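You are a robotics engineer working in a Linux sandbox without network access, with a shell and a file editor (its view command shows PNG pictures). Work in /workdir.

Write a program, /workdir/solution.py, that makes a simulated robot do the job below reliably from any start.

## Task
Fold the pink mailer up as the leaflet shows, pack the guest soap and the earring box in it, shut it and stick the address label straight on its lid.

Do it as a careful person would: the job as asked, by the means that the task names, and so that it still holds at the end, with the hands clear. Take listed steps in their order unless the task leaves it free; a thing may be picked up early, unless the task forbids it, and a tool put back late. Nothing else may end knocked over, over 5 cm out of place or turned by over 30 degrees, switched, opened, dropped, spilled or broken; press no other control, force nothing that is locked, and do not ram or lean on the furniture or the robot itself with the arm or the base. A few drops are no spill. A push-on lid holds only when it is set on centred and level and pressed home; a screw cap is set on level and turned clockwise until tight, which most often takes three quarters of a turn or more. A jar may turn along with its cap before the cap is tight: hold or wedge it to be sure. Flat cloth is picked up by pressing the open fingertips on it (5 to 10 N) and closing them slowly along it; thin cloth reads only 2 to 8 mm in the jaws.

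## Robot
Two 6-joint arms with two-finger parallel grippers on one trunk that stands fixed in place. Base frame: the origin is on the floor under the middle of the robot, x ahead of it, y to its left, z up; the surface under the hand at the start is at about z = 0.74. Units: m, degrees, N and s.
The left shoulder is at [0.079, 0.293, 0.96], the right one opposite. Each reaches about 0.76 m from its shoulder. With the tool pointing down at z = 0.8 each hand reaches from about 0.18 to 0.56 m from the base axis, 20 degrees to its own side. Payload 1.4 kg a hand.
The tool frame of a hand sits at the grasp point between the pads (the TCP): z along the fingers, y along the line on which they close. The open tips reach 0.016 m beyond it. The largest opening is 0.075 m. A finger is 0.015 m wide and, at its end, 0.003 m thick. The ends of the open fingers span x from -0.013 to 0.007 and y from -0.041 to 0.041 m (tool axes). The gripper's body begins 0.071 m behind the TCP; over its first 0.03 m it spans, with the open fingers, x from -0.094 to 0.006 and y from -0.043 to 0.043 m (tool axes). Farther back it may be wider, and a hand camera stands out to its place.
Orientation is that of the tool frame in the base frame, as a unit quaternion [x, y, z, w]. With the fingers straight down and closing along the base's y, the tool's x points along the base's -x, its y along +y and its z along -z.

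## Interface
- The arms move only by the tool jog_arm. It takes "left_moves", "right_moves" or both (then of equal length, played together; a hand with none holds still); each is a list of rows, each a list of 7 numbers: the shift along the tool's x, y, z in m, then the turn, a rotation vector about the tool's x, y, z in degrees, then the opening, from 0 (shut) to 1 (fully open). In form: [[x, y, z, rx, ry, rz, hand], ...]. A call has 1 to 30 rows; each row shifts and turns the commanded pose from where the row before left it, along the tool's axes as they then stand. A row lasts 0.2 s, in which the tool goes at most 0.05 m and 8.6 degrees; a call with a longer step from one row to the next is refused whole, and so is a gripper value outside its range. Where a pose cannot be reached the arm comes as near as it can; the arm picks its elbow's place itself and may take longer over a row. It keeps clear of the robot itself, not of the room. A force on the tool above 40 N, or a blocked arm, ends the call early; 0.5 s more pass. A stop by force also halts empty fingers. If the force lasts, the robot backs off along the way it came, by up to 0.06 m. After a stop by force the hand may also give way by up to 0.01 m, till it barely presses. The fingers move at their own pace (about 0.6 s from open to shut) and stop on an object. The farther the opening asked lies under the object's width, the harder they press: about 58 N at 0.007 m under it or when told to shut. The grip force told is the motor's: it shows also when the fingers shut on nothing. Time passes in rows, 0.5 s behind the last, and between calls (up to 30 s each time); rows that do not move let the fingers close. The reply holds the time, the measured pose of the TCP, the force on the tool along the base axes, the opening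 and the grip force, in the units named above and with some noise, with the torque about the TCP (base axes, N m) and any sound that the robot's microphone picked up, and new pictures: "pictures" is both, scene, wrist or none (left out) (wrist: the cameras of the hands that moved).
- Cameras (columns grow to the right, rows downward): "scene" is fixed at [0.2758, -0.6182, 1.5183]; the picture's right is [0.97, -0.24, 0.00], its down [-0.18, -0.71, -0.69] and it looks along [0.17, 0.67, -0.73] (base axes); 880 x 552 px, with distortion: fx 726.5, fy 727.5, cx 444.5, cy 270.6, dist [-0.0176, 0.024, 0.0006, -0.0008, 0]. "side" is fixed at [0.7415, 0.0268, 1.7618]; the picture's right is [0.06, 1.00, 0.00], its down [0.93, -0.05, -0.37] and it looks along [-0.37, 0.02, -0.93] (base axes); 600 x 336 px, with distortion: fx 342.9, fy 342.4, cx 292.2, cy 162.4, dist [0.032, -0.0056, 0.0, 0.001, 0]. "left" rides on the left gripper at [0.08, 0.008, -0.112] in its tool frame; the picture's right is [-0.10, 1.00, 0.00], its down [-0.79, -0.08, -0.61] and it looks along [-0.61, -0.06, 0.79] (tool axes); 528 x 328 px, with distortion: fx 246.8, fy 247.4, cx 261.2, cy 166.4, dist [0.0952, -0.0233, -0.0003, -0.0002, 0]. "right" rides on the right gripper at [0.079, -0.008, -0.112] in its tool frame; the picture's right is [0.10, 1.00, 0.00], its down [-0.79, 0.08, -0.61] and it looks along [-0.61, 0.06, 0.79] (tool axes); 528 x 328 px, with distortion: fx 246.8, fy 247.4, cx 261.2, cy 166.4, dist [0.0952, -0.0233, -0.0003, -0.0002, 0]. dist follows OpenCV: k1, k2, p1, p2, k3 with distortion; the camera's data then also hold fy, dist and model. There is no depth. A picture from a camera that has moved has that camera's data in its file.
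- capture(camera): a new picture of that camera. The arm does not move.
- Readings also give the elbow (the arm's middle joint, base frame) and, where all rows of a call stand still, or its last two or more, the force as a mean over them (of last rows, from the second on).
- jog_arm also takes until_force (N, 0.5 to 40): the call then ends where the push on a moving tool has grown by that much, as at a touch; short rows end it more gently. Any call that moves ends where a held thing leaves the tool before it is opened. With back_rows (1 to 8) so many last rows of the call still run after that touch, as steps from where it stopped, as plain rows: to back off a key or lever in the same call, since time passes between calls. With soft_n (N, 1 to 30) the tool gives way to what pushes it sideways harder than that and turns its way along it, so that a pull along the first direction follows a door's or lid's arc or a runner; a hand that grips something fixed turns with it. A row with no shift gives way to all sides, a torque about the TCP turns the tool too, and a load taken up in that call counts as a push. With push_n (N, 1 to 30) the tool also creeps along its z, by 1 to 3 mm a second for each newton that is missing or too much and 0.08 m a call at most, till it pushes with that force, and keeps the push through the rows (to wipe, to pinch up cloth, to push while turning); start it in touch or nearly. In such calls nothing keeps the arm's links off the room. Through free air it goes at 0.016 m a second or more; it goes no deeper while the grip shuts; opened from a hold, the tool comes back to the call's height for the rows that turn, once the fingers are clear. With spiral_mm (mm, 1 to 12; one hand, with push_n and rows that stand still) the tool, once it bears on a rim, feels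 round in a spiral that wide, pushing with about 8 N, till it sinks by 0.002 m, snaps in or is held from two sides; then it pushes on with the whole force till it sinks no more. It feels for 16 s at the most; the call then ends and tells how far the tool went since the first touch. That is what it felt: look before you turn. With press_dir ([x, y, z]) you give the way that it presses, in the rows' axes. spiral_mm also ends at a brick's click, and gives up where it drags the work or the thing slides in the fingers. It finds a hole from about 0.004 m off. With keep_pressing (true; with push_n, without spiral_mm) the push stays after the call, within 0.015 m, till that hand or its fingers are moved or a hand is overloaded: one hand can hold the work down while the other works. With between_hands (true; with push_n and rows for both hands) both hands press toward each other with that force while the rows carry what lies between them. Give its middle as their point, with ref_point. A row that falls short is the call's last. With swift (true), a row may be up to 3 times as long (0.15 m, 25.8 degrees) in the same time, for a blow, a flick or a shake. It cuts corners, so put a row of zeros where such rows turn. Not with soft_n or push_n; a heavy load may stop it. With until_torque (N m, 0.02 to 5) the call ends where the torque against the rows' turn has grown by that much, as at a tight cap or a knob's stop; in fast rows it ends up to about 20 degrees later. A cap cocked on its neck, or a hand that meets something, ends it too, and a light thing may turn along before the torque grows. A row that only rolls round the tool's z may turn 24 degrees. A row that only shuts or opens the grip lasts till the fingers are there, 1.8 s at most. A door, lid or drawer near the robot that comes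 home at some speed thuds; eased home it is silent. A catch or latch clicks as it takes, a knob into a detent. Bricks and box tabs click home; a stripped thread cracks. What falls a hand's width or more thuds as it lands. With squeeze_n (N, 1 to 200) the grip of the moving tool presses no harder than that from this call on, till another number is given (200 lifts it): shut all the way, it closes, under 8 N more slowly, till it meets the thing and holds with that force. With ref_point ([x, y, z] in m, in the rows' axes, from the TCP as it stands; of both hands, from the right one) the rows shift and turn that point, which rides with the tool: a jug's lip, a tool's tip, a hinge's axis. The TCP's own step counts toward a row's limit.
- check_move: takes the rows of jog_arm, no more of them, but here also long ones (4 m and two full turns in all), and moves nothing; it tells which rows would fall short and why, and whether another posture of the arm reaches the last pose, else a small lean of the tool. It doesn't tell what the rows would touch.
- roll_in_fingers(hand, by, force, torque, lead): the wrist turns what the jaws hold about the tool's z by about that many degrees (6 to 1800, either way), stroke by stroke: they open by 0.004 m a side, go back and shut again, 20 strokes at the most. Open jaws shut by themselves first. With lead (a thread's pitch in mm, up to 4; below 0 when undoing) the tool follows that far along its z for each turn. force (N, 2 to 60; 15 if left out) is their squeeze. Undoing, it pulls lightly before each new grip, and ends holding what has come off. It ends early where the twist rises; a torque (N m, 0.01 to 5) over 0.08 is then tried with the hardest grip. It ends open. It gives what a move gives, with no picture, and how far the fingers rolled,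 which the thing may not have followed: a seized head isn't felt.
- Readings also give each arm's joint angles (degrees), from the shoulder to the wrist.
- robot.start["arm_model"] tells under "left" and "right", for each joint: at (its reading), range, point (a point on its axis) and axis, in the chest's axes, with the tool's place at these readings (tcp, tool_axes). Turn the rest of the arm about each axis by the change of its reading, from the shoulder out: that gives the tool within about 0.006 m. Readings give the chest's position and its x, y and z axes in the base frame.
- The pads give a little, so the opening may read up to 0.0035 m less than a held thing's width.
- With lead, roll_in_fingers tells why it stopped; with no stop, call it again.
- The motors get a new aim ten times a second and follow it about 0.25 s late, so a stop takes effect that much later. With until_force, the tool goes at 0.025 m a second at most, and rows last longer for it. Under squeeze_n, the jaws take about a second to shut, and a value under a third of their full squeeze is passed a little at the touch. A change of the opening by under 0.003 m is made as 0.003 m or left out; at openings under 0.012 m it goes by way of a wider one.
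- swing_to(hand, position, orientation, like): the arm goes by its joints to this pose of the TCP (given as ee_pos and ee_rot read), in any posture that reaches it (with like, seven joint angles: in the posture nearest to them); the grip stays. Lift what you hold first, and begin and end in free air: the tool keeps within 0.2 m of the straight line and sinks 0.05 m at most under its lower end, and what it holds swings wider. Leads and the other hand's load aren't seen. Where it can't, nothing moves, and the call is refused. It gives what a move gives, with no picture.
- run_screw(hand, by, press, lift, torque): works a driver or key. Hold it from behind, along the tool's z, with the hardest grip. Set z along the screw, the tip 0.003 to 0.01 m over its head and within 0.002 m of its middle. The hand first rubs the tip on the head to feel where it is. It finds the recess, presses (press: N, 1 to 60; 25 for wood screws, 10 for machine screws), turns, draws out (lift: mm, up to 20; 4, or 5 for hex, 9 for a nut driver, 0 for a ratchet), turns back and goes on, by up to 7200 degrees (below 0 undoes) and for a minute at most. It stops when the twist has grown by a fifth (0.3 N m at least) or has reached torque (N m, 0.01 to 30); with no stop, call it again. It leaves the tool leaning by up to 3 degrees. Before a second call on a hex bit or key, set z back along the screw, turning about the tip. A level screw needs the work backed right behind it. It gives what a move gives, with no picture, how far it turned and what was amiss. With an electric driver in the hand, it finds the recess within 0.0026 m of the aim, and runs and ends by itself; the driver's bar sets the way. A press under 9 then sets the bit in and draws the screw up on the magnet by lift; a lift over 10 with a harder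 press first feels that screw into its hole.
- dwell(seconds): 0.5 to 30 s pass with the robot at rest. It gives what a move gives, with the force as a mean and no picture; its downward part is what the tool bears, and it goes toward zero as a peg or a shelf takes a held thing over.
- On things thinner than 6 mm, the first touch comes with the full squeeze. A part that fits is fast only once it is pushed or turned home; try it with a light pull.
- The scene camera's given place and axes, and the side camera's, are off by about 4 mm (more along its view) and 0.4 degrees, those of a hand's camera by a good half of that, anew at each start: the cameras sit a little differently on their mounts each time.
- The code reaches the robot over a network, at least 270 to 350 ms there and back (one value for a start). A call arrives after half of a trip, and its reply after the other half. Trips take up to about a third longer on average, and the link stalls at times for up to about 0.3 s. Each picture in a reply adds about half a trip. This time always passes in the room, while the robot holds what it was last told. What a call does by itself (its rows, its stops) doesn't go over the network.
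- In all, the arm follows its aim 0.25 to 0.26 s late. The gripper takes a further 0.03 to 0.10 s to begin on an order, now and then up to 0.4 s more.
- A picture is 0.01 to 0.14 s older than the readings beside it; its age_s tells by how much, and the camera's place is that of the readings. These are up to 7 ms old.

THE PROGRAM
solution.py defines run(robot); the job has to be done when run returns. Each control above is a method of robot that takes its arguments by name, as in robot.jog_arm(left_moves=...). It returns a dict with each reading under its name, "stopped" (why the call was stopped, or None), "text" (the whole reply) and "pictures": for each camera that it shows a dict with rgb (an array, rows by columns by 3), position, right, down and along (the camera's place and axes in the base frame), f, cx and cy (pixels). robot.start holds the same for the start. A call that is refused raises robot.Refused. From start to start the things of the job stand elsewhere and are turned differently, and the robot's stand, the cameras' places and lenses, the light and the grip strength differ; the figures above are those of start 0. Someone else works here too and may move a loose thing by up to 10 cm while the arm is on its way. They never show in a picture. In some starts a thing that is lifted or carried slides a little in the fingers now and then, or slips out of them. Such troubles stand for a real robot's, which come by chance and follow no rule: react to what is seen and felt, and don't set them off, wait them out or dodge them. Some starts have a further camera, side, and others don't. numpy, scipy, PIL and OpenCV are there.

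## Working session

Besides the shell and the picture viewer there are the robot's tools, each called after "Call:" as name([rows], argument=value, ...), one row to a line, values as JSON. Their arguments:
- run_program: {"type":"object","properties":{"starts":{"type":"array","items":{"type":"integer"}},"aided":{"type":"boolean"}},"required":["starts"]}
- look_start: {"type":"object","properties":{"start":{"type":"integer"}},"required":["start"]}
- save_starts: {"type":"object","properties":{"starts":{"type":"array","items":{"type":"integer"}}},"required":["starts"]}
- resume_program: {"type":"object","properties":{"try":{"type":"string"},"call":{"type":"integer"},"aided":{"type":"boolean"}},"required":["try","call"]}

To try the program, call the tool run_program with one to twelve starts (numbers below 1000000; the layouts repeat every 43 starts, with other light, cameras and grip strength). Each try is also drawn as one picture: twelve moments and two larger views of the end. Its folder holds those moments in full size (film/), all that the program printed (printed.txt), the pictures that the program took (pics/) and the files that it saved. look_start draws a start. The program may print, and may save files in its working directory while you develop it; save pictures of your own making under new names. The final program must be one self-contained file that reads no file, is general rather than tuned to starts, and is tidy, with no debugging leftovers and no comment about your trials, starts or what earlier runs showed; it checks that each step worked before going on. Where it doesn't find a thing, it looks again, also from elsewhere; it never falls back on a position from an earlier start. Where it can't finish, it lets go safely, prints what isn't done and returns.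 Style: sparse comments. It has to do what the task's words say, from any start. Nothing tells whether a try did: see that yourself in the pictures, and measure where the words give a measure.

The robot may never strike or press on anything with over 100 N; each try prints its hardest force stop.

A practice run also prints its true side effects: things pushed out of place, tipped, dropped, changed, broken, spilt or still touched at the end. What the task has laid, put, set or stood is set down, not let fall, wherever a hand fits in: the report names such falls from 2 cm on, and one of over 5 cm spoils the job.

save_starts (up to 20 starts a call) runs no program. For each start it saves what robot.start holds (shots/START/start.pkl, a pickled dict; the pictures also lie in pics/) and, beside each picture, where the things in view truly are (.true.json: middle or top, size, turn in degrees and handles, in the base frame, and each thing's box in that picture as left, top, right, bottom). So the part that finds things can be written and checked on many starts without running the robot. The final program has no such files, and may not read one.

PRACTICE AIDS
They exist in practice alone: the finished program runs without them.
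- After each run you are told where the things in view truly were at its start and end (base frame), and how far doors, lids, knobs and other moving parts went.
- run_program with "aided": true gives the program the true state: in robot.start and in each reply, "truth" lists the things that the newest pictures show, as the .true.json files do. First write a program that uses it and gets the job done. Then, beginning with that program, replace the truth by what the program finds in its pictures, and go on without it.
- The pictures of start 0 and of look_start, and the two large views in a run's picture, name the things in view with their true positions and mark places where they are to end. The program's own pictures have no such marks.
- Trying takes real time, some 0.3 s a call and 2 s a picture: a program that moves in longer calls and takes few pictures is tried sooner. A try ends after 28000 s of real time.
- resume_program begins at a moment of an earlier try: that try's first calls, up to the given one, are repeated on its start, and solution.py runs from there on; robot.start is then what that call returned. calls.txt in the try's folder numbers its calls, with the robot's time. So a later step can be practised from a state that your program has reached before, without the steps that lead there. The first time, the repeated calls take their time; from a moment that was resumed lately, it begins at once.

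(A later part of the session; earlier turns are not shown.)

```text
truly, at the end (base frame, m): pink mailer middle [0.507, 0.005, 0.741], turned -89.0 degrees; guest soap middle [0.513, 0.041, 0.752], turned 2.0 degrees; pink mailer inside top [0.511, 0.005, 0.743], turned -89.0 degrees; earring box middle [0.511, -0.021, 0.752], turned 90.0 degrees; address label middle [0.508, -0.02, 0.802], turned -90.0 degrees; pink mailer left wall top middle [0.506, 0.095, 0.803], turned to 81.3 degrees (shut 90.0, open 0.0); pink mailer right wall top middle [0.509, -0.085, 0.803], turned to 89.7 degrees (shut 90.0, open 0.0); pink mailer left front ear middle [0.477, 0.095, 0.771], turned to 89.6 degrees (shut 90.0, open 0.0); pink mailer left outer wall middle [0.506, 0.098, 0.772], turned to 89.6 degrees (shut 90.0, open 0.0); pink mailer right outer wall middle [0.509, -0.089, 0.772], turned to 89.5 degrees (shut 90.0, open 0.0); pink mailer left inner wall middle [0.506, 0.091, 0.774], turned to 97.9 degrees (shut 90.0, open 0.0); pink mailer left lid wing middle [0.508, 0.082, 0.778], turned to 102.1 degrees (shut 90.0, open 0.0); pink mailer right inner wall middle [0.509, -0.081, 0.773], turned to 89.6 degrees (shut 90.0, open 0.0); pink mailer right lid wing middle [0.51, -0.072, 0.778], turned to 103.1 degrees (shut 90.0, open 0.0); label feeder middle [0.506, -0.303, 0.777], turned -122.0 degrees; pink mailer left back ear middle [0.535, 0.095, 0.77], turned to 89.5 degrees (shut 90.0, open 0.0)
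truly, parts that move: pink mailer lid turns from 90 (shut) to 0 (open) degrees: -0 at the start, -2.8 to 91.5 on the way, 91.5 at the end; pink mailer tuck flap turns from 90 (shut) to 0 (open) degrees: -0 at the start, -0 to 116.1 on the way, 88.1 at the end; pink mailer right front ear turns from 90 (shut) to 0 (open) degrees: -0 at the start, -30.9 to 172 on the way, 89.5 at the end; pink mailer right wall top turns from 90 (shut) to 0 (open) degrees: -0 at the start, -0.1 to 99.2 on the way, 89.7 at the end; pink mailer right inner wall turns from 90 (shut) to 0 (open) degrees: -0 at the start, -0 to 110.7 on the way, 89.6 at the end; pink mailer right outer wall turns from 90 (shut) to 0 (open) degrees: -0 at the start, -0 to 90.4 on the way, 89.5 at the end; pink mailer right lid wing turns from 90 (shut) to 0 (open) degrees: 0 at the start, -1 to 172 on the way, 103.1 at the end; pink mailer back wall turns from 90 (shut) to 0 (open) degrees: -0 at the start, -0 to 91.6 on the way, 91.2 at the end
The mailer is packed, shut and labelled.

start 482: the program ran to its end; ended at 808 s after 264 calls; force stops 0; side effects: none; picture: runs/075_start482/film.png
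truly, at the start (base frame, m): pink mailer middle [0.521, -0.014, 0.741], turned 124.0 degrees; guest soap middle [0.468, 0.291, 0.749], turned 93.0 degrees; pink mailer inside top [0.518, -0.016, 0.743], turned 124.0 degrees; earring box middle [0.386, 0.201, 0.749], turned 34.0 degrees; address label middle [0.555, -0.334, 0.815], turned -77.0 degrees; pink mailer tuck flap middle [0.322, -0.147, 0.741], turned to -0.0 degrees (shut 90.0, open 0.0); pink mailer lid middle [0.386, -0.104, 0.741], turned to -0.0 degrees (shut 90.0, open 0.0); pink mailer right inner wall middle [0.415, 0.145, 0.741], turned to -0.0 degrees (shut 90.0, open 0.0); pink mailer right lid wing middle [0.328, -0.018, 0.741], turned to 0.0 degrees (shut 90.0, open 0.0); pink mailer right wall top middle [0.433, 0.117, 0.741], turned to -0.0 degrees (shut 90.0, open 0.0); pink mailer left lid wing middle [0.444, -0.191, 0.741], turned to 0.0 degrees (shut 90.0, open 0.0); pink mailer right outer wall middle [0.452, 0.089, 0.741], turned to -0.0 degrees (shut 90.0, open 0.0); pink mailer back wall middle [0.453, -0.06, 0.741], turned to -0.0 degrees (shut 90.0, open 0.0); pink mailer right back ear middle [0.392, 0.035, 0.741], turned to 0.0 degrees (shut 90.0, open 0.0); pink mailer right front ear middle [0.526, 0.124, 0.741], turned to -0.0 degrees (shut 90.0, open 0.0); pink mailer left back ear middle [0.517, -0.152, 0.741], turned to 0.0 degrees (shut 90.0, open 0.0)
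truly, at the end (base frame, m): pink mailer middle [0.434, 0.007, 0.741], turned -33.0 degrees; guest soap middle [0.4, 0.036, 0.752], turned -123.0 degrees; pink mailer inside top [0.436, 0.011, 0.743], turned -33.0 degrees; address label middle [0.447, 0.001, 0.802], turned -34.0 degrees; pink mailer left wall top middle [0.358, 0.057, 0.803], turned to 79.3 degrees (shut 90.0, open 0.0); pink mailer left back ear middle [0.374, 0.08, 0.77], turned to 89.5 degrees (shut 90.0, open 0.0); pink mailer left outer wall middle [0.355, 0.059, 0.772], turned to 89.6 degrees (shut 90.0, open 0.0); pink mailer left lid wing middle [0.37, 0.051, 0.778], turned to 101.9 degrees (shut 90.0, open 0.0); pink mailer left inner wall middle [0.361, 0.055, 0.774], turned to 99.9 degrees (shut 90.0, open 0.0); pink mailer left front ear middle [0.342, 0.032, 0.771], turned to 89.6 degrees (shut 90.0, open 0.0); pink mailer front wall middle [0.405, -0.036, 0.772], turned to 89.3 degrees (shut 90.0, open 0.0); pink mailer tuck flap middle [0.407, -0.033, 0.771], turned to 88.1 degrees (shut 90.0, open 0.0); pink mailer back wall middle [0.461, 0.05, 0.772], turned to 91.2 degrees (shut 90.0, open 0.0); pink mailer lid middle [0.434, 0.008, 0.8], turned to 91.5 degrees (shut 90.0, open 0.0); pink mailer right front ear middle [0.493, -0.066, 0.771], turned to 89.6 degrees (shut 90.0, open 0.0); pink mailer right wall top middle [0.509, -0.042, 0.802], turned to 93.8 degrees (shut 90.0, open 0.0)
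truly, parts that move: pink mailer tuck flap turns from 90 (shut) to 0 (open) degrees: -0 at the start, -0 to 116 on the way, 88.1 at the end; pink mailer lid turns from 90 (shut) to 0 (open) degrees: -0 at the start, -3.7 to 91.5 on the way, 91.5 at the end; pink mailer right inner wall turns from 90 (shut) to 0 (open) degrees: -0 at the start, -0 to 111.2 on the way, 85.5 at the end; pink mailer right lid wing turns from 90 (shut) to 0 (open) degrees: 0 at the start, 0 to 172 on the way, 103.1 at the end; pink mailer right wall top turns from 90 (shut) to 0 (open) degrees: -0 at the start, -0.1 to 98.7 on the way, 93.8 at the end; pink mailer left lid wing turns from 90 (shut) to 0 (open) degrees: 0 at the start, 0 to 172 on the way, 101.9 at the end; pink mailer right outer wall turns from 90 (shut) to 0 (open) degrees: -0 at the start, -0 to 90.5 on the way, 89.6 at the end; pink mailer back wall turns from 90 (shut) to 0 (open) degrees: -0 at the start, -0 to 91.2 on the way, 91.2 at the end
The mailer is packed, shut and labelled.

start 483: the program ran to its end; ended at 736 s after 234 calls; force stops 0; side effects: none; picture: runs/075_start483/film.png
truly, at the start (base frame, m): pink mailer middle [0.408, -0.054, 0.741], turned -53.0 degrees; guest soap middle [0.553, 0.208, 0.749], turned -162.0 degrees; pink mailer inside top [0.412, -0.052, 0.743], turned -53.0 degrees; earring box middle [0.47, 0.346, 0.749], turned 92.0 degrees; address label middle [0.471, -0.454, 0.815], turned -63.0 degrees; pink mailer left inner wall middle [0.294, 0.099, 0.741], turned to -0.0 degrees (shut 90.0, open 0.0); pink mailer left back ear middle [0.405, 0.084, 0.741], turned to 0.0 degrees (shut 90.0, open 0.0); pink mailer left wall top middle [0.314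, 0.072, 0.741], turned to -0.0 degrees (shut 90.0, open 0.0); pink mailer left outer wall middle [0.334, 0.045, 0.741], turned to -0.0 degrees (shut 90.0, open 0.0); pink mailer left lid wing middle [0.476, 0.127, 0.741], turned to 0.0 degrees (shut 90.0, open 0.0); pink mailer front wall middle [0.343, -0.103, 0.741], turned to 0.0 degrees (shut 90.0, open 0.0); pink mailer left front ear middle [0.276, -0.012, 0.741], turned to -0.0 degrees (shut 90.0, open 0.0); pink mailer right front ear middle [0.411, -0.192, 0.741], turned to -0.0 degrees (shut 90.0, open 0.0); pink mailer back wall middle [0.474, -0.005, 0.741], turned to -0.0 degrees (shut 90.0, open 0.0); pink mailer lid middle [0.538, 0.043, 0.741], turned to -0.0 degrees (shut 90.0, open 0.0); pink mailer right outer wall middle [0.483, -0.153, 0.741], turned to -0.0 degrees (shut 90.0, open 0.0)
truly, at the end (base frame, m): pink mailer middle [0.415, 0.017, 0.741], turned -25.0 degrees; guest soap middle [0.384, 0.038, 0.752], turned -114.0 degrees; pink mailer inside top [0.416, 0.02, 0.743], turned -25.0 degrees; earring box middle [0.443, 0.016, 0.752], turned 155.0 degrees; address label middle [0.43, 0.011, 0.802], turned -24.0 degrees; pink mailer left wall top middle [0.333, 0.055, 0.803], turned to 81.3 degrees (shut 90.0, open 0.0); pink mailer left back ear middle [0.345, 0.08, 0.77], turned to 89.5 degrees (shut 90.0, open 0.0); pink mailer front wall middle [0.393, -0.03, 0.772], turned to 89.2 degrees (shut 90.0, open 0.0); pink mailer left lid wing middle [0.345, 0.051, 0.778], turned to 102.0 degrees (shut 90.0, open 0.0); pink mailer tuck flap middle [0.394, -0.028, 0.771], turned to 88.1 degrees (shut 90.0, open 0.0); pink mailer left outer wall middle [0.33, 0.056, 0.772], turned to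 89.6 degrees (shut 90.0, open 0.0); pink mailer left inner wall middle [0.336, 0.053, 0.774], turned to 98.0 degrees (shut 90.0, open 0.0); pink mailer back wall middle [0.436, 0.063, 0.772], turned to 91.2 degrees (shut 90.0, open 0.0); pink mailer lid middle [0.415, 0.017, 0.8], turned to 91.5 degrees (shut 90.0, open 0.0); pink mailer left front ear middle [0.321, 0.028, 0.771], turned to 89.6 degrees (shut 90.0, open 0.0); pink mailer right wall top middle [0.497, -0.021, 0.802], turned to 93.5 degrees (shut 90.0, open 0.0)
truly, parts that move: pink mailer left inner wall turns from 90 (shut) to 0 (open) degrees: -0 at the start, -0 to 111.1 on the way, 98 at the end; pink mailer left back ear turns from 90 (shut) to 0 (open) degrees: 0 at the start, 0 to 172 on the way, 89.5 at the end; pink mailer left wall top turns from 90 (shut) to 0 (open) degrees: -0 at the start, -0.1 to 96.3 on the way, 81.3 at the end; pink mailer left outer wall turns from 90 (shut) to 0 (open) degrees: -0 at the start, -0 to 90.4 on the way, 89.6 at the end; pink mailer left lid wing turns from 90 (shut) to 0 (open) degrees: 0 at the start, 0 to 172 on the way, 102 at the end; pink mailer front wall turns from 90 (shut) to 0 (open) degrees: 0 at the start, 0 to 150.4 on the way, 89.2 at the end; pink mailer left front ear turns from 90 (shut) to 0 (open) degrees: -0 at the start, -42.4 to 172 on the way, 89.6 at the end; pink mailer right front ear turns from 90 (shut) to 0 (open) degrees: -0 at the start, -42.4 to 172 on the way, 89.7 at the end
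The mailer is packed, shut and labelled.

start 484: the program ran to its end; ended at 818 s after 264 calls; force stops 0; side effects: none; picture: runs/075_start484/film.png
truly, at the start (base frame, m): pink mailer middle [0.503, 0.05, 0.741], turned -139.0 degrees; guest soap middle [0.452, 0.371, 0.749], turned -133.0 degrees; pink mailer inside top [0.505, 0.047, 0.743], turned -139.0 degrees; earring box middle [0.503, 0.276, 0.749], turned -112.0 degrees; address label middle [0.579, -0.393, 0.815], turned -94.0 degrees; pink mailer right inner wall middle [0.358, -0.074, 0.741], turned to -0.0 degrees (shut 90.0, open 0.0); pink mailer right wall top middle [0.383, -0.052, 0.741], turned to -0.0 degrees (shut 90.0, open 0.0); pink mailer right outer wall middle [0.408, -0.03, 0.741], turned to -0.0 degrees (shut 90.0, open 0.0); pink mailer front wall middle [0.449, 0.113, 0.741], turned to 0.0 degrees (shut 90.0, open 0.0); pink mailer right front ear middle [0.365, 0.038, 0.741], turned to -0.0 degrees (shut 90.0, open 0.0); pink mailer right back ear middle [0.47, -0.084, 0.741], turned to 0.0 degrees (shut 90.0, open 0.0); pink mailer left front ear middle [0.536, 0.185, 0.741], turned to -0.0 degrees (shut 90.0, open 0.0); pink mailer right lid wing middle [0.529, -0.141, 0.741], turned to 0.0 degrees (shut 90.0, open 0.0); pink mailer left outer wall middle [0.597, 0.131, 0.741], turned to -0.0 degrees (shut 90.0, open 0.0); pink mailer back wall middle [0.556, -0.012, 0.741], turned to -0.0 degrees (shut 90.0, open 0.0); pink mailer left wall top middle [0.622, 0.153, 0.741], turned to -0.0 degrees (shut 90.0, open 0.0)
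truly, at the end (base frame, m): pink mailer middle [0.409, 0.009, 0.741], turned -29.0 degrees; guest soap middle [0.377, 0.025, 0.752], turned -118.0 degrees; pink mailer inside top [0.411, 0.012, 0.743], turned -29.0 degrees; earring box middle [0.432, -0.003, 0.752], turned -29.0 degrees; address label middle [0.426, -0.001, 0.802], turned -31.0 degrees; pink mailer left wall top middle [0.33, 0.053, 0.803], turned to 80.4 degrees (shut 90.0, open 0.0); pink mailer left back ear middle [0.344, 0.077, 0.77], turned to 89.5 degrees (shut 90.0, open 0.0); pink mailer front wall middle [0.383, -0.037, 0.772], turned to 89.3 degrees (shut 90.0, open 0.0); pink mailer left lid wing middle [0.342, 0.048, 0.778], turned to 102.0 degrees (shut 90.0, open 0.0); pink mailer tuck flap middle [0.385, -0.034, 0.771], turned to 88.1 degrees (shut 90.0, open 0.0); pink mailer left outer wall middle [0.327, 0.054, 0.772], turned to 89.6 degrees (shut 90.0, open 0.0); pink mailer left inner wall middle [0.333, 0.051, 0.774], turned to 98.8 degrees (shut 90.0, open 0.0); pink mailer lid middle [0.409, 0.009, 0.8], turned to 91.5 degrees (shut 90.0, open 0.0); pink mailer right front ear middle [0.473, -0.061, 0.771], turned to 89.6 degrees (shut 90.0, open 0.0); pink mailer back wall middle [0.434, 0.053, 0.772], turned to 91.2 degrees (shut 90.0, open 0.0); pink mailer left front ear middle [0.316, 0.027, 0.771], turned to 89.5 degrees (shut 90.0, open 0.0)
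truly, parts that move: pink mailer right inner wall turns from 90 (shut) to 0 (open) degrees: -0 at the start, -0 to 110.5 on the way, 85.9 at the end; pink mailer right wall top turns from 90 (shut) to 0 (open) degrees: -0 at the start, -0.1 to 98.2 on the way, 93.4 at the end; pink mailer right outer wall turns from 90 (shut) to 0 (open) degrees: -0 at the start, -0 to 90.5 on the way, 89.6 at the end; pink mailer front wall turns from 90 (shut) to 0 (open) degrees: 0 at the start, 0 to 149.3 on the way, 89.3 at the end; pink mailer right front ear turns from 90 (shut) to 0 (open) degrees: -0 at the start, -38.1 to 172 on the way, 89.6 at the end; pink mailer right back ear turns from 90 (shut) to 0 (open) degrees: 0 at the start, -0.1 to 172 on the way, 89.5 at the end; pink mailer left front ear turns from 90 (shut) to 0 (open) degrees: -0 at the start, -38.1 to 172 on the way, 89.5 at the end; pink mailer right lid wing turns from 90 (shut) to 0 (open) degrees: 0 at the start, 0 to 172 on the way, 103.1 at the end
trying again: the front wall did not come up
The mailer is packed, shut and labelled.

start 486: the program ran to its end; ended at 763 s after 253 calls; force stops 0; side effects: none; picture: runs/075_start486/film.png
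truly, at the start (base frame, m): pink mailer middle [0.351, 0.052, 0.741], turned -112.0 degrees; guest soap middle [0.466, 0.409, 0.749], turned 110.0 degrees; pink mailer inside top [0.354, 0.051, 0.743], turned -112.0 degrees; earring box middle [0.607, 0.202, 0.749], turned 167.0 degrees; address label middle [0.523, -0.252, 0.815], turned -118.0 degrees; pink mailer left front ear middle [0.317, 0.186, 0.741], turned to -0.0 degrees (shut 90.0, open 0.0); pink mailer left outer wall middle [0.396, 0.167, 0.741], turned to -0.0 degrees (shut 90.0, open 0.0); pink mailer left wall top middle [0.409, 0.199, 0.741], turned to -0.0 degrees (shut 90.0, open 0.0); pink mailer left inner wall middle [0.421, 0.23, 0.741], turned to -0.0 degrees (shut 90.0, open 0.0); pink mailer front wall middle [0.275, 0.082, 0.741], turned to 0.0 degrees (shut 90.0, open 0.0); pink mailer left back ear middle [0.467, 0.127, 0.741], turned to 0.0 degrees (shut 90.0, open 0.0); pink mailer back wall middle [0.427, 0.022, 0.741], turned to -0.0 degrees (shut 90.0, open 0.0); pink mailer left lid wing middle [0.54, 0.089, 0.741], turned to 0.0 degrees (shut 90.0, open 0.0); pink mailer right front ear middle [0.234, -0.023, 0.741], turned to -0.0 degrees (shut 90.0, open 0.0); pink mailer lid middle [0.502, -0.008, 0.741], turned to -0.0 degrees (shut 90.0, open 0.0); pink mailer right outer wall middle [0.305, -0.063, 0.741], turned to -0.0 degrees (shut 90.0, open 0.0)
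truly, at the end (base frame, m): pink mailer middle [0.443, 0.037, 0.741], turned -95.0 degrees; guest soap middle [0.459, 0.079, 0.752], turned 176.0 degrees; pink mailer inside top [0.447, 0.036, 0.743], turned -95.0 degrees; earring box middle [0.449, 0.013, 0.752], turned 174.0 degrees; address label middle [0.441, 0.01, 0.802], turned -95.0 degrees; pink mailer right wall top middle [0.436, -0.053, 0.802], turned to 93.7 degrees (shut 90.0, open 0.0); pink mailer left wall top middle [0.451, 0.126, 0.803], turned to 82.3 degrees (shut 90.0, open 0.0); pink mailer left front ear middle [0.421, 0.129, 0.771], turned to 89.6 degrees (shut 90.0, open 0.0); pink mailer right front ear middle [0.407, -0.051, 0.771], turned to 89.6 degrees (shut 90.0, open 0.0); pink mailer right outer wall middle [0.436, -0.057, 0.772], turned to 89.6 degrees (shut 90.0, open 0.0); pink mailer left outer wall middle [0.451, 0.13, 0.772], turned to 89.6 degrees (shut 90.0, open 0.0); pink mailer left inner wall middle [0.45, 0.123, 0.774], turned to 97.0 degrees (shut 90.0, open 0.0); pink mailer left lid wing middle [0.451, 0.114, 0.778], turned to 102.1 degrees (shut 90.0, open 0.0); pink mailer right inner wall middle [0.436, -0.05, 0.772], turned to 85.6 degrees (shut 90.0, open 0.0); pink mailer right lid wing middle [0.438, -0.04, 0.778], turned to 103.2 degrees (shut 90.0, open 0.0); pink mailer right back ear middle [0.464, -0.056, 0.77], turned to 89.5 degrees (shut 90.0, open 0.0)
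truly, parts that move: pink mailer left front ear turns from 90 (shut) to 0 (open) degrees: -0 at the start, -30.9 to 172 on the way, 89.6 at the end; pink mailer left outer wall turns from 90 (shut) to 0 (open) degrees: -0 at the start, -0 to 90.4 on the way, 89.6 at the end; pink mailer left wall top turns from 90 (shut) to 0 (open) degrees: -0 at the start, -0.1 to 99.4 on the way, 82.3 at the end; pink mailer left inner wall turns from 90 (shut) to 0 (open) degrees: -0 at the start, -0 to 110.1 on the way, 97 at the end; pink mailer front wall turns from 90 (shut) to 0 (open) degrees: 0 at the start, 0 to 147.7 on the way, 89.3 at the end; pink mailer left back ear turns from 90 (shut) to 0 (open) degrees: 0 at the start, 0 to 172 on the way, 89.5 at the end; pink mailer back wall turns from 90 (shut) to 0 (open) degrees: -0 at the start, -0 to 92.7 on the way, 91.2 at the end; pink mailer left lid wing turns from 90 (shut) to 0 (open) degrees: 0 at the start, 0 to 172 on the way, 102.1 at the end
The mailer is packed, shut and labelled.

start 488: the program ran to its end; ended at 834 s after 262 calls; force stops 0; side effects: none; picture: runs/075_start488/film.png
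truly, at the start (base frame, m): pink mailer middle [0.446, -0.047, 0.741], turned -40.0 degrees; guest soap middle [0.41, 0.249, 0.749], turned -5.0 degrees; pink mailer inside top [0.449, -0.044, 0.743], turned -40.0 degrees; earring box middle [0.302, 0.231, 0.749], turned 81.0 degrees; address label middle [0.31, -0.46, 0.815], turned -62.0 degrees; pink mailer left inner wall middle [0.299, 0.075, 0.741], turned to -0.0 degrees (shut 90.0, open 0.0); pink mailer left wall top middle [0.325, 0.054, 0.741], turned to -0.0 degrees (shut 90.0, open 0.0); pink mailer left outer wall middle [0.351, 0.032, 0.741], turned to -0.0 degrees (shut 90.0, open 0.0); pink mailer front wall middle [0.394, -0.11, 0.741], turned to 0.0 degrees (shut 90.0, open 0.0); pink mailer left back ear middle [0.411, 0.087, 0.741], turned to 0.0 degrees (shut 90.0, open 0.0); pink mailer left front ear middle [0.308, -0.037, 0.741], turned to -0.0 degrees (shut 90.0, open 0.0); pink mailer left lid wing middle [0.469, 0.145, 0.741], turned to 0.0 degrees (shut 90.0, open 0.0); pink mailer right front ear middle [0.481, -0.181, 0.741], turned to -0.0 degrees (shut 90.0, open 0.0); pink mailer back wall middle [0.499, 0.016, 0.741], turned to -0.0 degrees (shut 90.0, open 0.0); pink mailer lid middle [0.55, 0.078, 0.741], turned to -0.0 degrees (shut 90.0, open 0.0); pink mailer right outer wall middle [0.542, -0.126, 0.741], turned to -0.0 degrees (shut 90.0, open 0.0)
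truly, at the end (base frame, m): pink mailer middle [0.439, 0.019, 0.741], turned -37.0 degrees; guest soap middle [0.412, 0.048, 0.752], turned 54.0 degrees; pink mailer inside top [0.441, 0.023, 0.743], turned -37.0 degrees; earring box middle [0.463, 0.008, 0.752], turned -128.0 degrees; address label middle [0.455, 0.008, 0.802], turned -37.0 degrees; pink mailer left wall top middle [0.367, 0.074, 0.803], turned to 82.5 degrees (shut 90.0, open 0.0); pink mailer left back ear middle [0.384, 0.096, 0.77], turned to 89.5 degrees (shut 90.0, open 0.0); pink mailer left outer wall middle [0.364, 0.076, 0.772], turned to 89.6 degrees (shut 90.0, open 0.0); pink mailer left lid wing middle [0.378, 0.067, 0.778], turned to 102.0 degrees (shut 90.0, open 0.0); pink mailer left inner wall middle [0.37, 0.072, 0.774], turned to 96.8 degrees (shut 90.0, open 0.0); pink mailer front wall middle [0.408, -0.022, 0.772], turned to 89.3 degrees (shut 90.0, open 0.0); pink mailer tuck flap middle [0.409, -0.02, 0.771], turned to 88.1 degrees (shut 90.0, open 0.0); pink mailer left front ear middle [0.349, 0.051, 0.771], turned to 89.6 degrees (shut 90.0, open 0.0); pink mailer right front ear middle [0.493, -0.058, 0.771], turned to 89.7 degrees (shut 90.0, open 0.0); pink mailer right wall top middle [0.511, -0.035, 0.802], turned to 93.2 degrees (shut 90.0, open 0.0); pink mailer lid middle [0.439, 0.02, 0.8], turned to 91.5 degrees (shut 90.0, open 0.0)
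truly, parts that move: pink mailer left inner wall turns from 90 (shut) to 0 (open) degrees: -0 at the start, -0 to 110.8 on the way, 96.8 at the end; pink mailer left wall top turns from 90 (shut) to 0 (open) degrees: -0 at the start, -0 to 97.9 on the way, 82.5 at the end; pink mailer left outer wall turns from 90 (shut) to 0 (open) degrees: -0 at the start, -0 to 90.4 on the way, 89.6 at the end; pink mailer front wall turns from 90 (shut) to 0 (open) degrees: 0 at the start, 0 to 150.2 on the way, 89.3 at the end; pink mailer left back ear turns from 90 (shut) to 0 (open) degrees: 0 at the start, 0 to 172 on the way, 89.5 at the end; pink mailer left front ear turns from 90 (shut) to 0 (open) degrees: -0 at the start, -41.9 to 172 on the way, 89.6 at the end; pink mailer left lid wing turns from 90 (shut) to 0 (open) degrees: 0 at the start, 0 to 172 on the way, 102 at the end; pink mailer right front ear turns from 90 (shut) to 0 (open) degrees: -0 at the start, -41.9 to 172 on the way, 89.7 at the end
The mailer is packed, shut and labelled.

start 489: the program ran to its end; ended at 990 s after 306 calls; force stops 0; side effects: none; picture: runs/075_start489/film.png
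truly, at the start (base frame, m): pink mailer middle [0.402, -0.146, 0.741], turned -65.0 degrees; guest soap middle [0.253, 0.086, 0.749], turned 37.0 degrees; pink mailer inside top [0.406, -0.144, 0.743], turned -65.0 degrees; earring box middle [0.35, 0.159, 0.749], turned -101.0 degrees; address label middle [0.356, -0.455, 0.815], turned -99.0 degrees; pink mailer front wall middle [0.329, -0.181, 0.741], turned to 0.0 degrees (shut 90.0, open 0.0); pink mailer left inner wall middle [0.321, 0.027, 0.741], turned to -0.0 degrees (shut 90.0, open 0.0); pink mailer left wall top middle [0.335, -0.003, 0.741], turned to -0.0 degrees (shut 90.0, open 0.0); pink mailer right front ear middle [0.378, -0.282, 0.741], turned to -0.0 degrees (shut 90.0, open 0.0); pink mailer left outer wall middle [0.349, -0.033, 0.741], turned to -0.0 degrees (shut 90.0, open 0.0); pink mailer left front ear middle [0.281, -0.078, 0.741], turned to -0.0 degrees (shut 90.0, open 0.0); pink mailer right outer wall middle [0.455, -0.258, 0.741], turned to -0.0 degrees (shut 90.0, open 0.0); pink mailer left back ear middle [0.427, -0.009, 0.741], turned to 0.0 degrees (shut 90.0, open 0.0); pink mailer right wall top middle [0.47, -0.288, 0.741], turned to -0.0 degrees (shut 90.0, open 0.0); pink mailer right inner wall middle [0.484, -0.318, 0.741], turned to -0.0 degrees (shut 90.0, open 0.0); pink mailer back wall middle [0.477, -0.11, 0.741], turned to -0.0 degrees (shut 90.0, open 0.0)
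truly, at the end (base frame, m): pink mailer middle [0.414, -0.003, 0.741], turned -43.0 degrees; guest soap middle [0.39, 0.028, 0.752], turned -132.0 degrees; pink mailer inside top [0.417, 0.0, 0.743], turned -43.0 degrees; address label middle [0.427, -0.014, 0.802], turned -43.0 degrees; pink mailer left wall top middle [0.348, 0.058, 0.803], turned to 80.2 degrees (shut 90.0, open 0.0); pink mailer left back ear middle [0.367, 0.079, 0.77], turned to 89.5 degrees (shut 90.0, open 0.0); pink mailer left outer wall middle [0.346, 0.06, 0.772], turned to 89.6 degrees (shut 90.0, open 0.0); pink mailer left lid wing middle [0.358, 0.05, 0.778], turned to 102.2 degrees (shut 90.0, open 0.0); pink mailer left inner wall middle [0.351, 0.056, 0.774], turned to 99.0 degrees (shut 90.0, open 0.0); pink mailer left front ear middle [0.328, 0.037, 0.771], turned to 89.6 degrees (shut 90.0, open 0.0); pink mailer front wall middle [0.379, -0.041, 0.772], turned to 89.2 degrees (shut 90.0, open 0.0); pink mailer tuck flap middle [0.381, -0.039, 0.771], turned to 88.1 degrees (shut 90.0, open 0.0); pink mailer right wall top middle [0.48, -0.064, 0.802], turned to 93.3 degrees (shut 90.0, open 0.0); pink mailer right front ear middle [0.461, -0.086, 0.771], turned to 89.5 degrees (shut 90.0, open 0.0); pink mailer lid middle [0.414, -0.003, 0.8], turned to 91.5 degrees (shut 90.0, open 0.0); pink mailer back wall middle [0.449, 0.034, 0.772], turned to 91.2 degrees (shut 90.0, open 0.0)
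truly, parts that move: pink mailer front wall turns from 90 (shut) to 0 (open) degrees: 0 at the start, 0 to 152 on the way, 89.2 at the end; pink mailer left inner wall turns from 90 (shut) to 0 (open) degrees: -0 at the start, -0 to 111.2 on the way, 99 at the end; pink mailer left wall top turns from 90 (shut) to 0 (open) degrees: -0 at the start, -0.1 to 92.2 on the way, 80.2 at the end; pink mailer right front ear turns from 90 (shut) to 0 (open) degrees: -0 at the start, -48.4 to 172 on the way, 89.5 at the end; pink mailer left outer wall turns from 90 (shut) to 0 (open) degrees: -0 at the start, -0 to 90.4 on the way, 89.6 at the end; pink mailer left front ear turns from 90 (shut) to 0 (open) degrees: -0 at the start, -48.4 to 172 on the way, 89.6 at the end; pink mailer right outer wall turns from 90 (shut) to 0 (open) degrees: -0 at the start, -0 to 90.5 on the way, 89.6 at the end; pink mailer left back ear turns from 90 (shut) to 0 (open) degrees: 0 at the start, 0 to 172 on the way, 89.5 at the end
folding the ears and the front wall: fold front failed: it did not take
The mailer is packed, shut and labelled.
```

```bash
cd /workdir; ls runs/075_start473 runs/075_start473/film; python3 - <<'EOF'
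from PIL import Image
im=Image.open('/workdir/runs/075_start473/film.png'); print(im.size)
EOF
```

```text
runs/075_start473:
calls.txt
film
film.png
pics
printed.txt
solution.py

runs/075_start473/film:
00_0s.png
01_21s.png
02_58s.png
03_82s.png
04_112s.png
05_148s.png
06_234s.png
07_301s.png
08_378s.png
09_470s.png
10_671s.png
11_745s.png
(1280, 1000)
```

View /workdir/runs/075_start489/film.png

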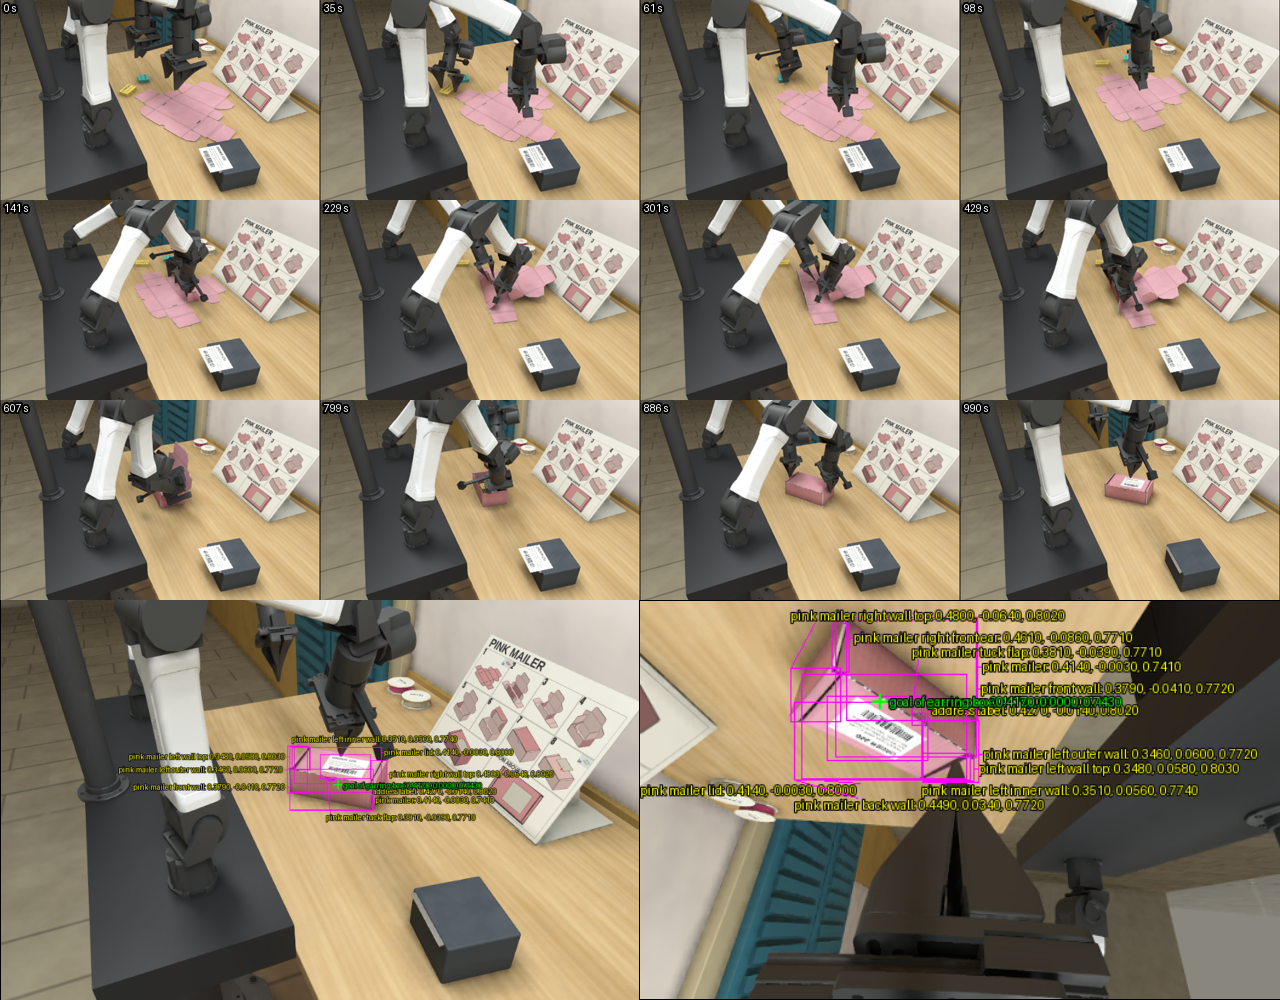

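```bash
cd /workdir && cat > /tmp/ends.py <<'EOF'
import sys,glob,cv2,numpy as np
ims=[]
for d in sorted(glob.glob(f'/workdir/runs/{sys.argv[1]}_*')):
    f=sorted(glob.glob(d+'/pics/*_right.png'))[-1]; g=sorted(glob.glob(d+'/pics/*_left.png'))[-1]
    a=np.vstack([cv2.imread(x)[0:190,100:428] for x in (f,g)]); cv2.putText(a,d.split('start')[1],(4,16),0,.6,(0,255,255),2); ims.append(a)
ims+=[ims[0]*0]*3
cv2.imwrite('/workdir/out/a.png',np.vstack([np.hstack(ims[i:i+4]) for i in range(0,len(ims)-3,4)]))
EOF
python3 /tmp/ends.py 075; cat runs/075_start489/printed.txt; cat runs/075_start478/printed.txt
```

```text
folding the ears and the front wall: fold front failed: it did not take
The mailer is packed, shut and labelled.
trying again: the guest soap slipped out of the fingers
trying again: the fingers missed the label
The mailer is packed, shut and labelled.
```

View /workdir/out/a.png

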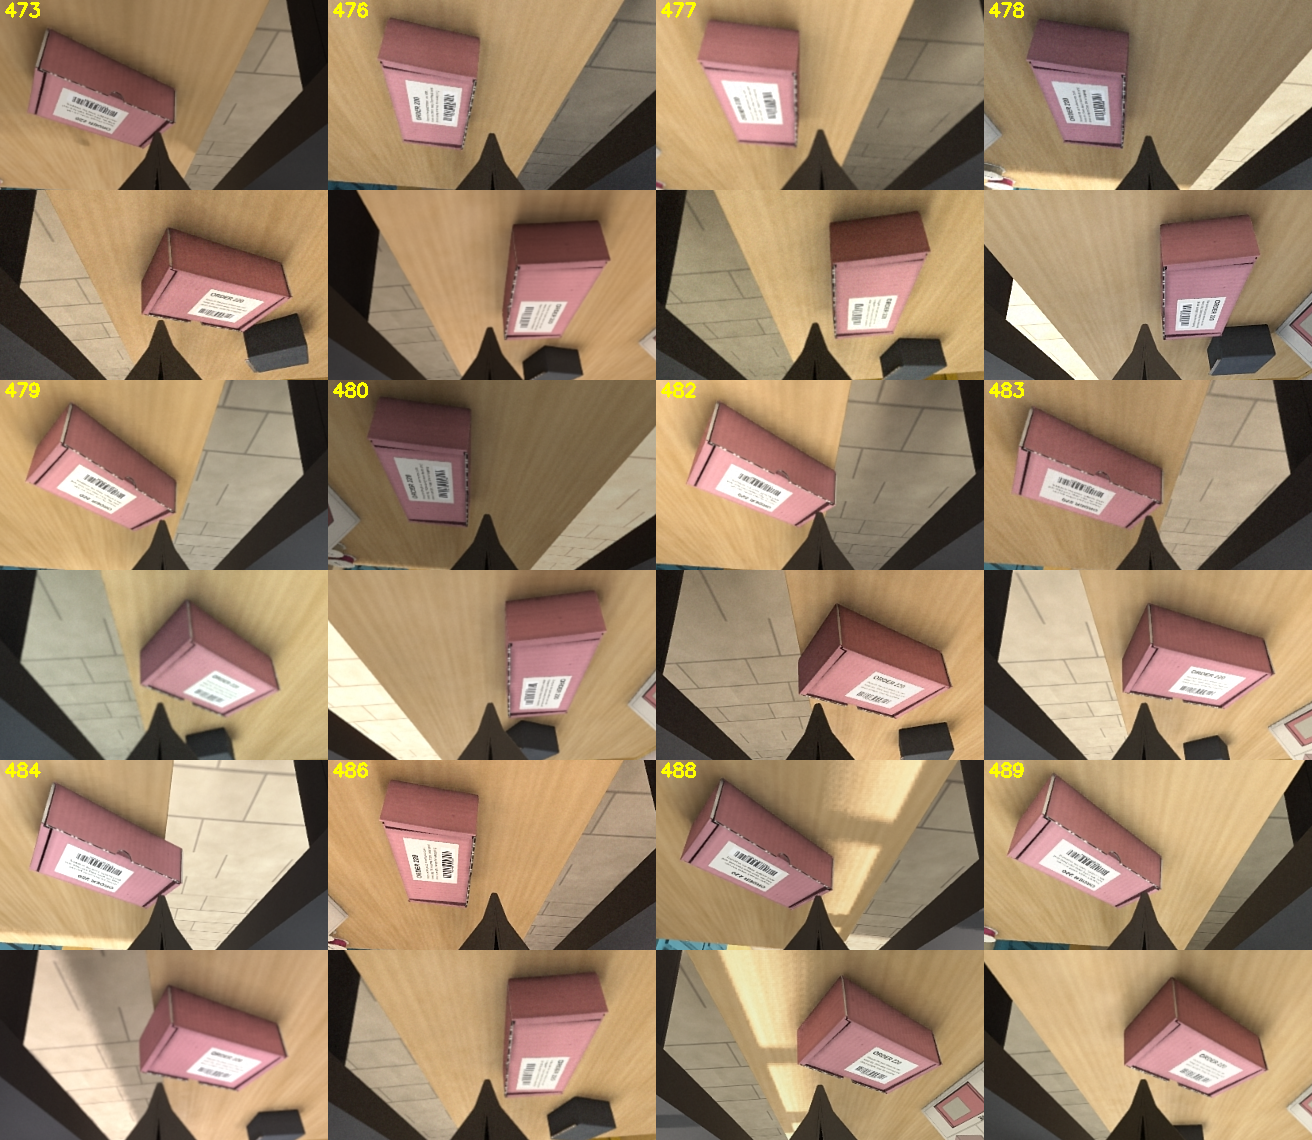

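```bash
cd /workdir && cat /tmp/strip.py; sed -n 55,135p runs/075_start489/calls.txt | cut -c1-150
```

```text
import sys,cv2,numpy as np,glob,os
rows=[]
for run,lo,hi in [(a.split(':')[0],float(a.split(':')[1]),float(a.split(':')[2])) for a in sys.argv[1:]]:
    fs=sorted(glob.glob(f'/workdir/runs/{run}/pics/*_left.png')+glob.glob(f'/workdir/runs/{run}/pics/*_right.png'))
    n=len(fs); sel=[fs[int(i)] for i in np.linspace(lo*n,hi*n,8)]
    ims=[]
    for f in sel:
        im=cv2.resize(cv2.imread(f),(352,219),interpolation=cv2.INTER_AREA); cv2.putText(im,run[-3:]+' '+os.path.basename(f)[:-4],(4,14),0,.5,(0,255,255),1); ims.append(im)
    rows+= [np.hstack(ims[:4]),np.hstack(ims[4:])]
cv2.imwrite('/workdir/out/a.png',np.vstack(rows))
55 186.9 s jog_arm
56 190.4 s jog_arm
57 191.0 s capture
58 194.3 s jog_arm
59 194.8 s capture
60 195.3 s capture
61 197.8 s jog_arm
62 199.9 s jog_arm
63 228.8 s dwell
64 231.1 s jog_arm
65 234.4 s jog_arm
66 239.3 s jog_arm
67 243.6 s jog_arm
68 246.8 s jog_arm
69 247.2 s capture
70 247.8 s capture
71 250.2 s jog_arm
72 252.3 s jog_arm
73 265.5 s dwell
74 267.8 s jog_arm
75 271.3 s jog_arm
76 276.1 s jog_arm
77 280.4 s jog_arm
78 283.8 s jog_arm
79 284.2 s capture
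80 284.8 s capture
81 287.2 s jog_arm
82 289.5 s jog_arm
83 300.5 s dwell
84 302.8 s jog_arm
85 306.2 s jog_arm
86 310.9 s jog_arm
87 315.1 s jog_arm
88 318.4 s jog_arm
89 318.9 s capture
90 319.5 s capture
91 321.9 s jog_arm
92 324.0 s jog_arm
93 334.4 s dwell
94 336.8 s jog_arm
95 340.2 s jog_arm
96 343.0 s jog_arm
97 349.8 s jog_arm
98 351.7 s jog_arm
99 352.2 s capture
100 354.3 s jog_arm
101 354.8 s capture
102 357.4 s jog_arm
103 361.3 s jog_arm
104 365.6 s jog_arm
105 369.7 s jog_arm
106 372.9 s jog_arm
107 373.4 s capture
108 374.0 s capture
109 376.4 s jog_arm
110 378.6 s jog_arm
111 407.5 s dwell
112 409.8 s jog_arm
113 413.5 s jog_arm
114 419.1 s jog_arm
115 426.7 s jog_arm
116 429.2 s jog_arm
117 432.6 s jog_arm
118 435.8 s jog_arm
119 440.8 s jog_arm
120 448.4 s jog_arm
121 450.4 s jog_arm
122 453.7 s jog_arm
123 457.0 s jog_arm
124 462.2 s jog_arm
125 469.4 s jog_arm
126 471.6 s jog_arm
127 475.0 s jog_arm
128 480.4 s jog_arm
129 487.9 s jog_arm
130 490.0 s jog_arm
131 493.8 s jog_arm
132 495.9 s jog_arm
133 503.0 s jog_arm
134 505.0 s jog_arm
135 505.6 s capture
```

```bash
cd /workdir && ls runs/075_start489/pics | tr '\n' ' ' | cut -c1-1500; echo; cat /tmp/up.py
```

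```text
000_left.json 000_left.png 000_right.json 000_right.png 000_scene.json 000_scene.png 000_side.json 000_side.png 001_left.json 001_left.png 001_right.json 001_right.png 002_left.json 002_left.png 002_right.json 002_right.png 004_left.json 004_left.png 004_right.json 004_right.png 005_left.json 005_left.png 005_right.json 005_right.png 007_left.json 007_left.png 007_right.json 007_right.png 007_scene.json 007_scene.png 008_left.json 008_left.png 008_right.json 008_right.png 008_scene.json 008_scene.png 010_right.json 010_right.png 011_left.json 011_left.png 011_right.json 011_right.png 013_left.json 013_left.png 023_left.json 023_left.png 023_right.json 023_right.png 025_left.json 025_left.png 035_left.json 035_left.png 035_right.json 035_right.png 040_left.json 040_left.png 040_right.json 040_right.png 042_left.json 042_left.png 042_right.json 042_right.png 045_left.json 045_left.png 045_right.json 045_right.png 048_left.json 048_left.png 048_right.json 048_right.png 051_left.json 051_left.png 051_right.json 051_right.png 053_left.json 053_left.png 053_right.json 053_right.png 060_left.json 060_left.png 060_right.json 060_right.png 062_left.json 062_left.png 062_right.json 062_right.png 069_left.json 069_left.png 069_right.json 069_right.png 076_left.json 076_left.png 076_right.json 076_right.png 078_left.json 078_left.png 078_right.json 078_right.png 080_right.json 080_right.png 082_left.json 082_left.png 084_left.json 084_left.png 085_right.json 085_right.png 091_left.json 0

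import sys,cv2,numpy as np
ims=[]
for a in sys.argv[2:]:
    im=cv2.resize(cv2.imread(f'/workdir/runs/{sys.argv[1]}/pics/{a}.png'),(528,328),interpolation=cv2.INTER_AREA); cv2.putText(im,a,(4,14),0,.5,(0,255,255),1); ims.append(im)
ims+=[ims[0]*0]*(-len(ims)%3); cv2.imwrite('/workdir/out/a.png',np.vstack([np.hstack(ims[i:i+3]) for i in range(0,len(ims),3)]))
```

Call:
run_program(starts=[489], aided=true)

```text
start 489: the program ran to its end; ended at 1393 s after 512 calls; force stops 0; side effects: none; picture: runs/076_start489/film.png
truly, at the start (base frame, m): pink mailer middle [0.402, -0.146, 0.741], turned -65.0 degrees; guest soap middle [0.253, 0.086, 0.749], turned 37.0 degrees; pink mailer inside top [0.406, -0.144, 0.743], turned -65.0 degrees; earring box middle [0.35, 0.159, 0.749], turned -101.0 degrees; address label middle [0.356, -0.455, 0.815], turned -99.0 degrees; pink mailer front wall middle [0.329, -0.181, 0.741], turned to 0.0 degrees (shut 90.0, open 0.0); pink mailer left inner wall middle [0.321, 0.027, 0.741], turned to -0.0 degrees (shut 90.0, open 0.0); pink mailer left wall top middle [0.335, -0.003, 0.741], turned to -0.0 degrees (shut 90.0, open 0.0); pink mailer right front ear middle [0.378, -0.282, 0.741], turned to -0.0 degrees (shut 90.0, open 0.0); pink mailer left outer wall middle [0.349, -0.033, 0.741], turned to -0.0 degrees (shut 90.0, open 0.0); pink mailer left front ear middle [0.281, -0.078, 0.741], turned to -0.0 degrees (shut 90.0, open 0.0); pink mailer right outer wall middle [0.455, -0.258, 0.741], turned to -0.0 degrees (shut 90.0, open 0.0); pink mailer left back ear middle [0.427, -0.009, 0.741], turned to 0.0 degrees (shut 90.0, open 0.0); pink mailer right wall top middle [0.47, -0.288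, 0.741], turned to -0.0 degrees (shut 90.0, open 0.0); pink mailer right inner wall middle [0.484, -0.318, 0.741], turned to -0.0 degrees (shut 90.0, open 0.0); pink mailer back wall middle [0.477, -0.11, 0.741], turned to -0.0 degrees (shut 90.0, open 0.0)
truly, at the end (base frame, m): pink mailer middle [0.398, 0.01, 0.741], turned -89.0 degrees; guest soap middle [0.396, 0.317, 0.749], turned 158.0 degrees; pink mailer inside top [0.402, 0.011, 0.743], turned -89.0 degrees; address label middle [0.356, -0.455, 0.815], turned -99.0 degrees; pink mailer left lid wing middle [0.447, 0.116, 0.852], turned to 0.3 degrees (shut 90.0, open 0.0); pink mailer left wall top middle [0.395, 0.142, 0.793], turned to 29.6 degrees (shut 90.0, open 0.0); pink mailer left inner wall middle [0.396, 0.114, 0.803], turned to 84.4 degrees (shut 90.0, open 0.0); pink mailer right lid wing middle [0.452, -0.093, 0.853], turned to -0.5 degrees (shut 90.0, open 0.0); pink mailer right wall top middle [0.4, -0.08, 0.803], turned to 74.8 degrees (shut 90.0, open 0.0); pink mailer left front ear middle [0.367, 0.1, 0.77], turned to 89.1 degrees (shut 90.0, open 0.0); pink mailer left outer wall middle [0.396, 0.123, 0.766], turned to 51.8 degrees (shut 90.0, open 0.0); pink mailer right front ear middle [0.371, -0.08, 0.77], turned to 89.5 degrees (shut 90.0, open 0.0); pink mailer right outer wall middle [0.4, -0.083, 0.772], turned to 89.7 degrees (shut 90.0, open 0.0); pink mailer right inner wall middle [0.4, -0.076, 0.775], turned to 104.3 degrees (shut 90.0, open 0.0); pink mailer tuck flap middle [0.45, 0.011, 0.929], turned to 0.1 degrees (shut 90.0, open 0.0); pink mailer left back ear middle [0.425, 0.101, 0.771], turned to 88.8 degrees (shut 90.0, open 0.0)
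truly, parts that move: pink mailer front wall turns from 90 (shut) to 0 (open) degrees: 0 at the start, 0 to 153.6 on the way, 90.3 at the end; pink mailer left inner wall turns from 90 (shut) to 0 (open) degrees: -0 at the start, -0 to 141.2 on the way, 84.4 at the end; pink mailer left wall top turns from 90 (shut) to 0 (open) degrees: -0 at the start, -10.2 to 71.7 on the way, 29.6 at the end; pink mailer right front ear turns from 90 (shut) to 0 (open) degrees: -0 at the start, -54.1 to 172 on the way, 89.5 at the end; pink mailer left outer wall turns from 90 (shut) to 0 (open) degrees: -0 at the start, -0 to 90.5 on the way, 51.8 at the end; pink mailer left front ear turns from 90 (shut) to 0 (open) degrees: -0 at the start, -54.1 to 172 on the way, 89.1 at the end; pink mailer right outer wall turns from 90 (shut) to 0 (open) degrees: -0 at the start, -0 to 90.5 on the way, 89.7 at the end; pink mailer left back ear turns from 90 (shut) to 0 (open) degrees: 0 at the start, 0 to 172 on the way, 88.8 at the end
trying again: row 2 (row 2: the arm would meet the robot's body; short by 0.011 m and 0.0 degrees)
locking the side walls: build walls failed: it did not take
locking the side walls: build walls failed: it did not take
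locking the side walls: build walls failed: it did not take
Not done: locking the side walls; packing the soap and the earring box; shutting the lid; sticking the label on
```

```bash
cd /workdir; cmp solution.py dev/final_075.py && echo same; cat runs/076_start489/printed.txt; ls runs/076_start489/pics/*.png | xargs -n1 basename | sed 's/.png//' | tr '\n' ' ' | cut -c1-3000
```

```text
same
trying again: row 2 (row 2: the arm would meet the robot's body; short by 0.011 m and 0.0 degrees)
locking the side walls: build walls failed: it did not take
locking the side walls: build walls failed: it did not take
locking the side walls: build walls failed: it did not take
Not done: locking the side walls; packing the soap and the earring box; shutting the lid; sticking the label on
000_left 000_right 000_scene 000_side 001_left 001_right 002_left 002_right 004_left 004_right 005_left 005_right 007_left 007_right 007_scene 008_left 008_right 008_scene 010_right 011_left 011_right 013_left 016_left 016_right 020_left 021_right 022_left 032_left 032_right 034_left 044_left 044_right 049_left 049_right 051_left 051_right 054_left 054_right 056_left 056_right 063_left 063_right 064_left 064_right 071_left 071_right 074_right 075_left 080_left 080_right 082_left 082_right 084_right 086_left 088_left 089_right 091_left 092_right 101_left 101_right 102_left 102_right 107_left 107_right 108_left 108_right 113_left 113_right 116_right 117_left 119_left 119_right 121_left 121_right 124_left 124_right 126_left 126_right 129_left 129_right 133_left 134_right 138_left 138_right 139_right 140_left 141_right 142_left 144_left 146_right 150_left 151_right 190_left 191_right 195_right 196_left 222_left 223_right 227_left 227_right 230_right 231_left 236_left 237_right 262_left 263_right 267_left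 267_right 270_left 271_right 275_left 276_right 302_left 303_right 306_left 306_right 307_left 307_right 311_right 312_left 316_left 317_right 345_left 346_right 350_left 350_right 353_left 354_right 358_left 359_right 384_left 385_right 389_left 389_right 392_left 393_right 397_left 398_right 427_left 428_right 430_left 431_right 435_left 435_right 436_left 436_right 439_right 440_left 444_left 445_right 474_left 475_right 477_left 478_right 481_left 481_right 485_left 486_right 490_left 491_right 520_left 521_right 523_left 524_right 527_left 527_right 530_right 531_left 536_left 537_right 564_left 565_right 569_left 569_right 570_left 570_right 
```

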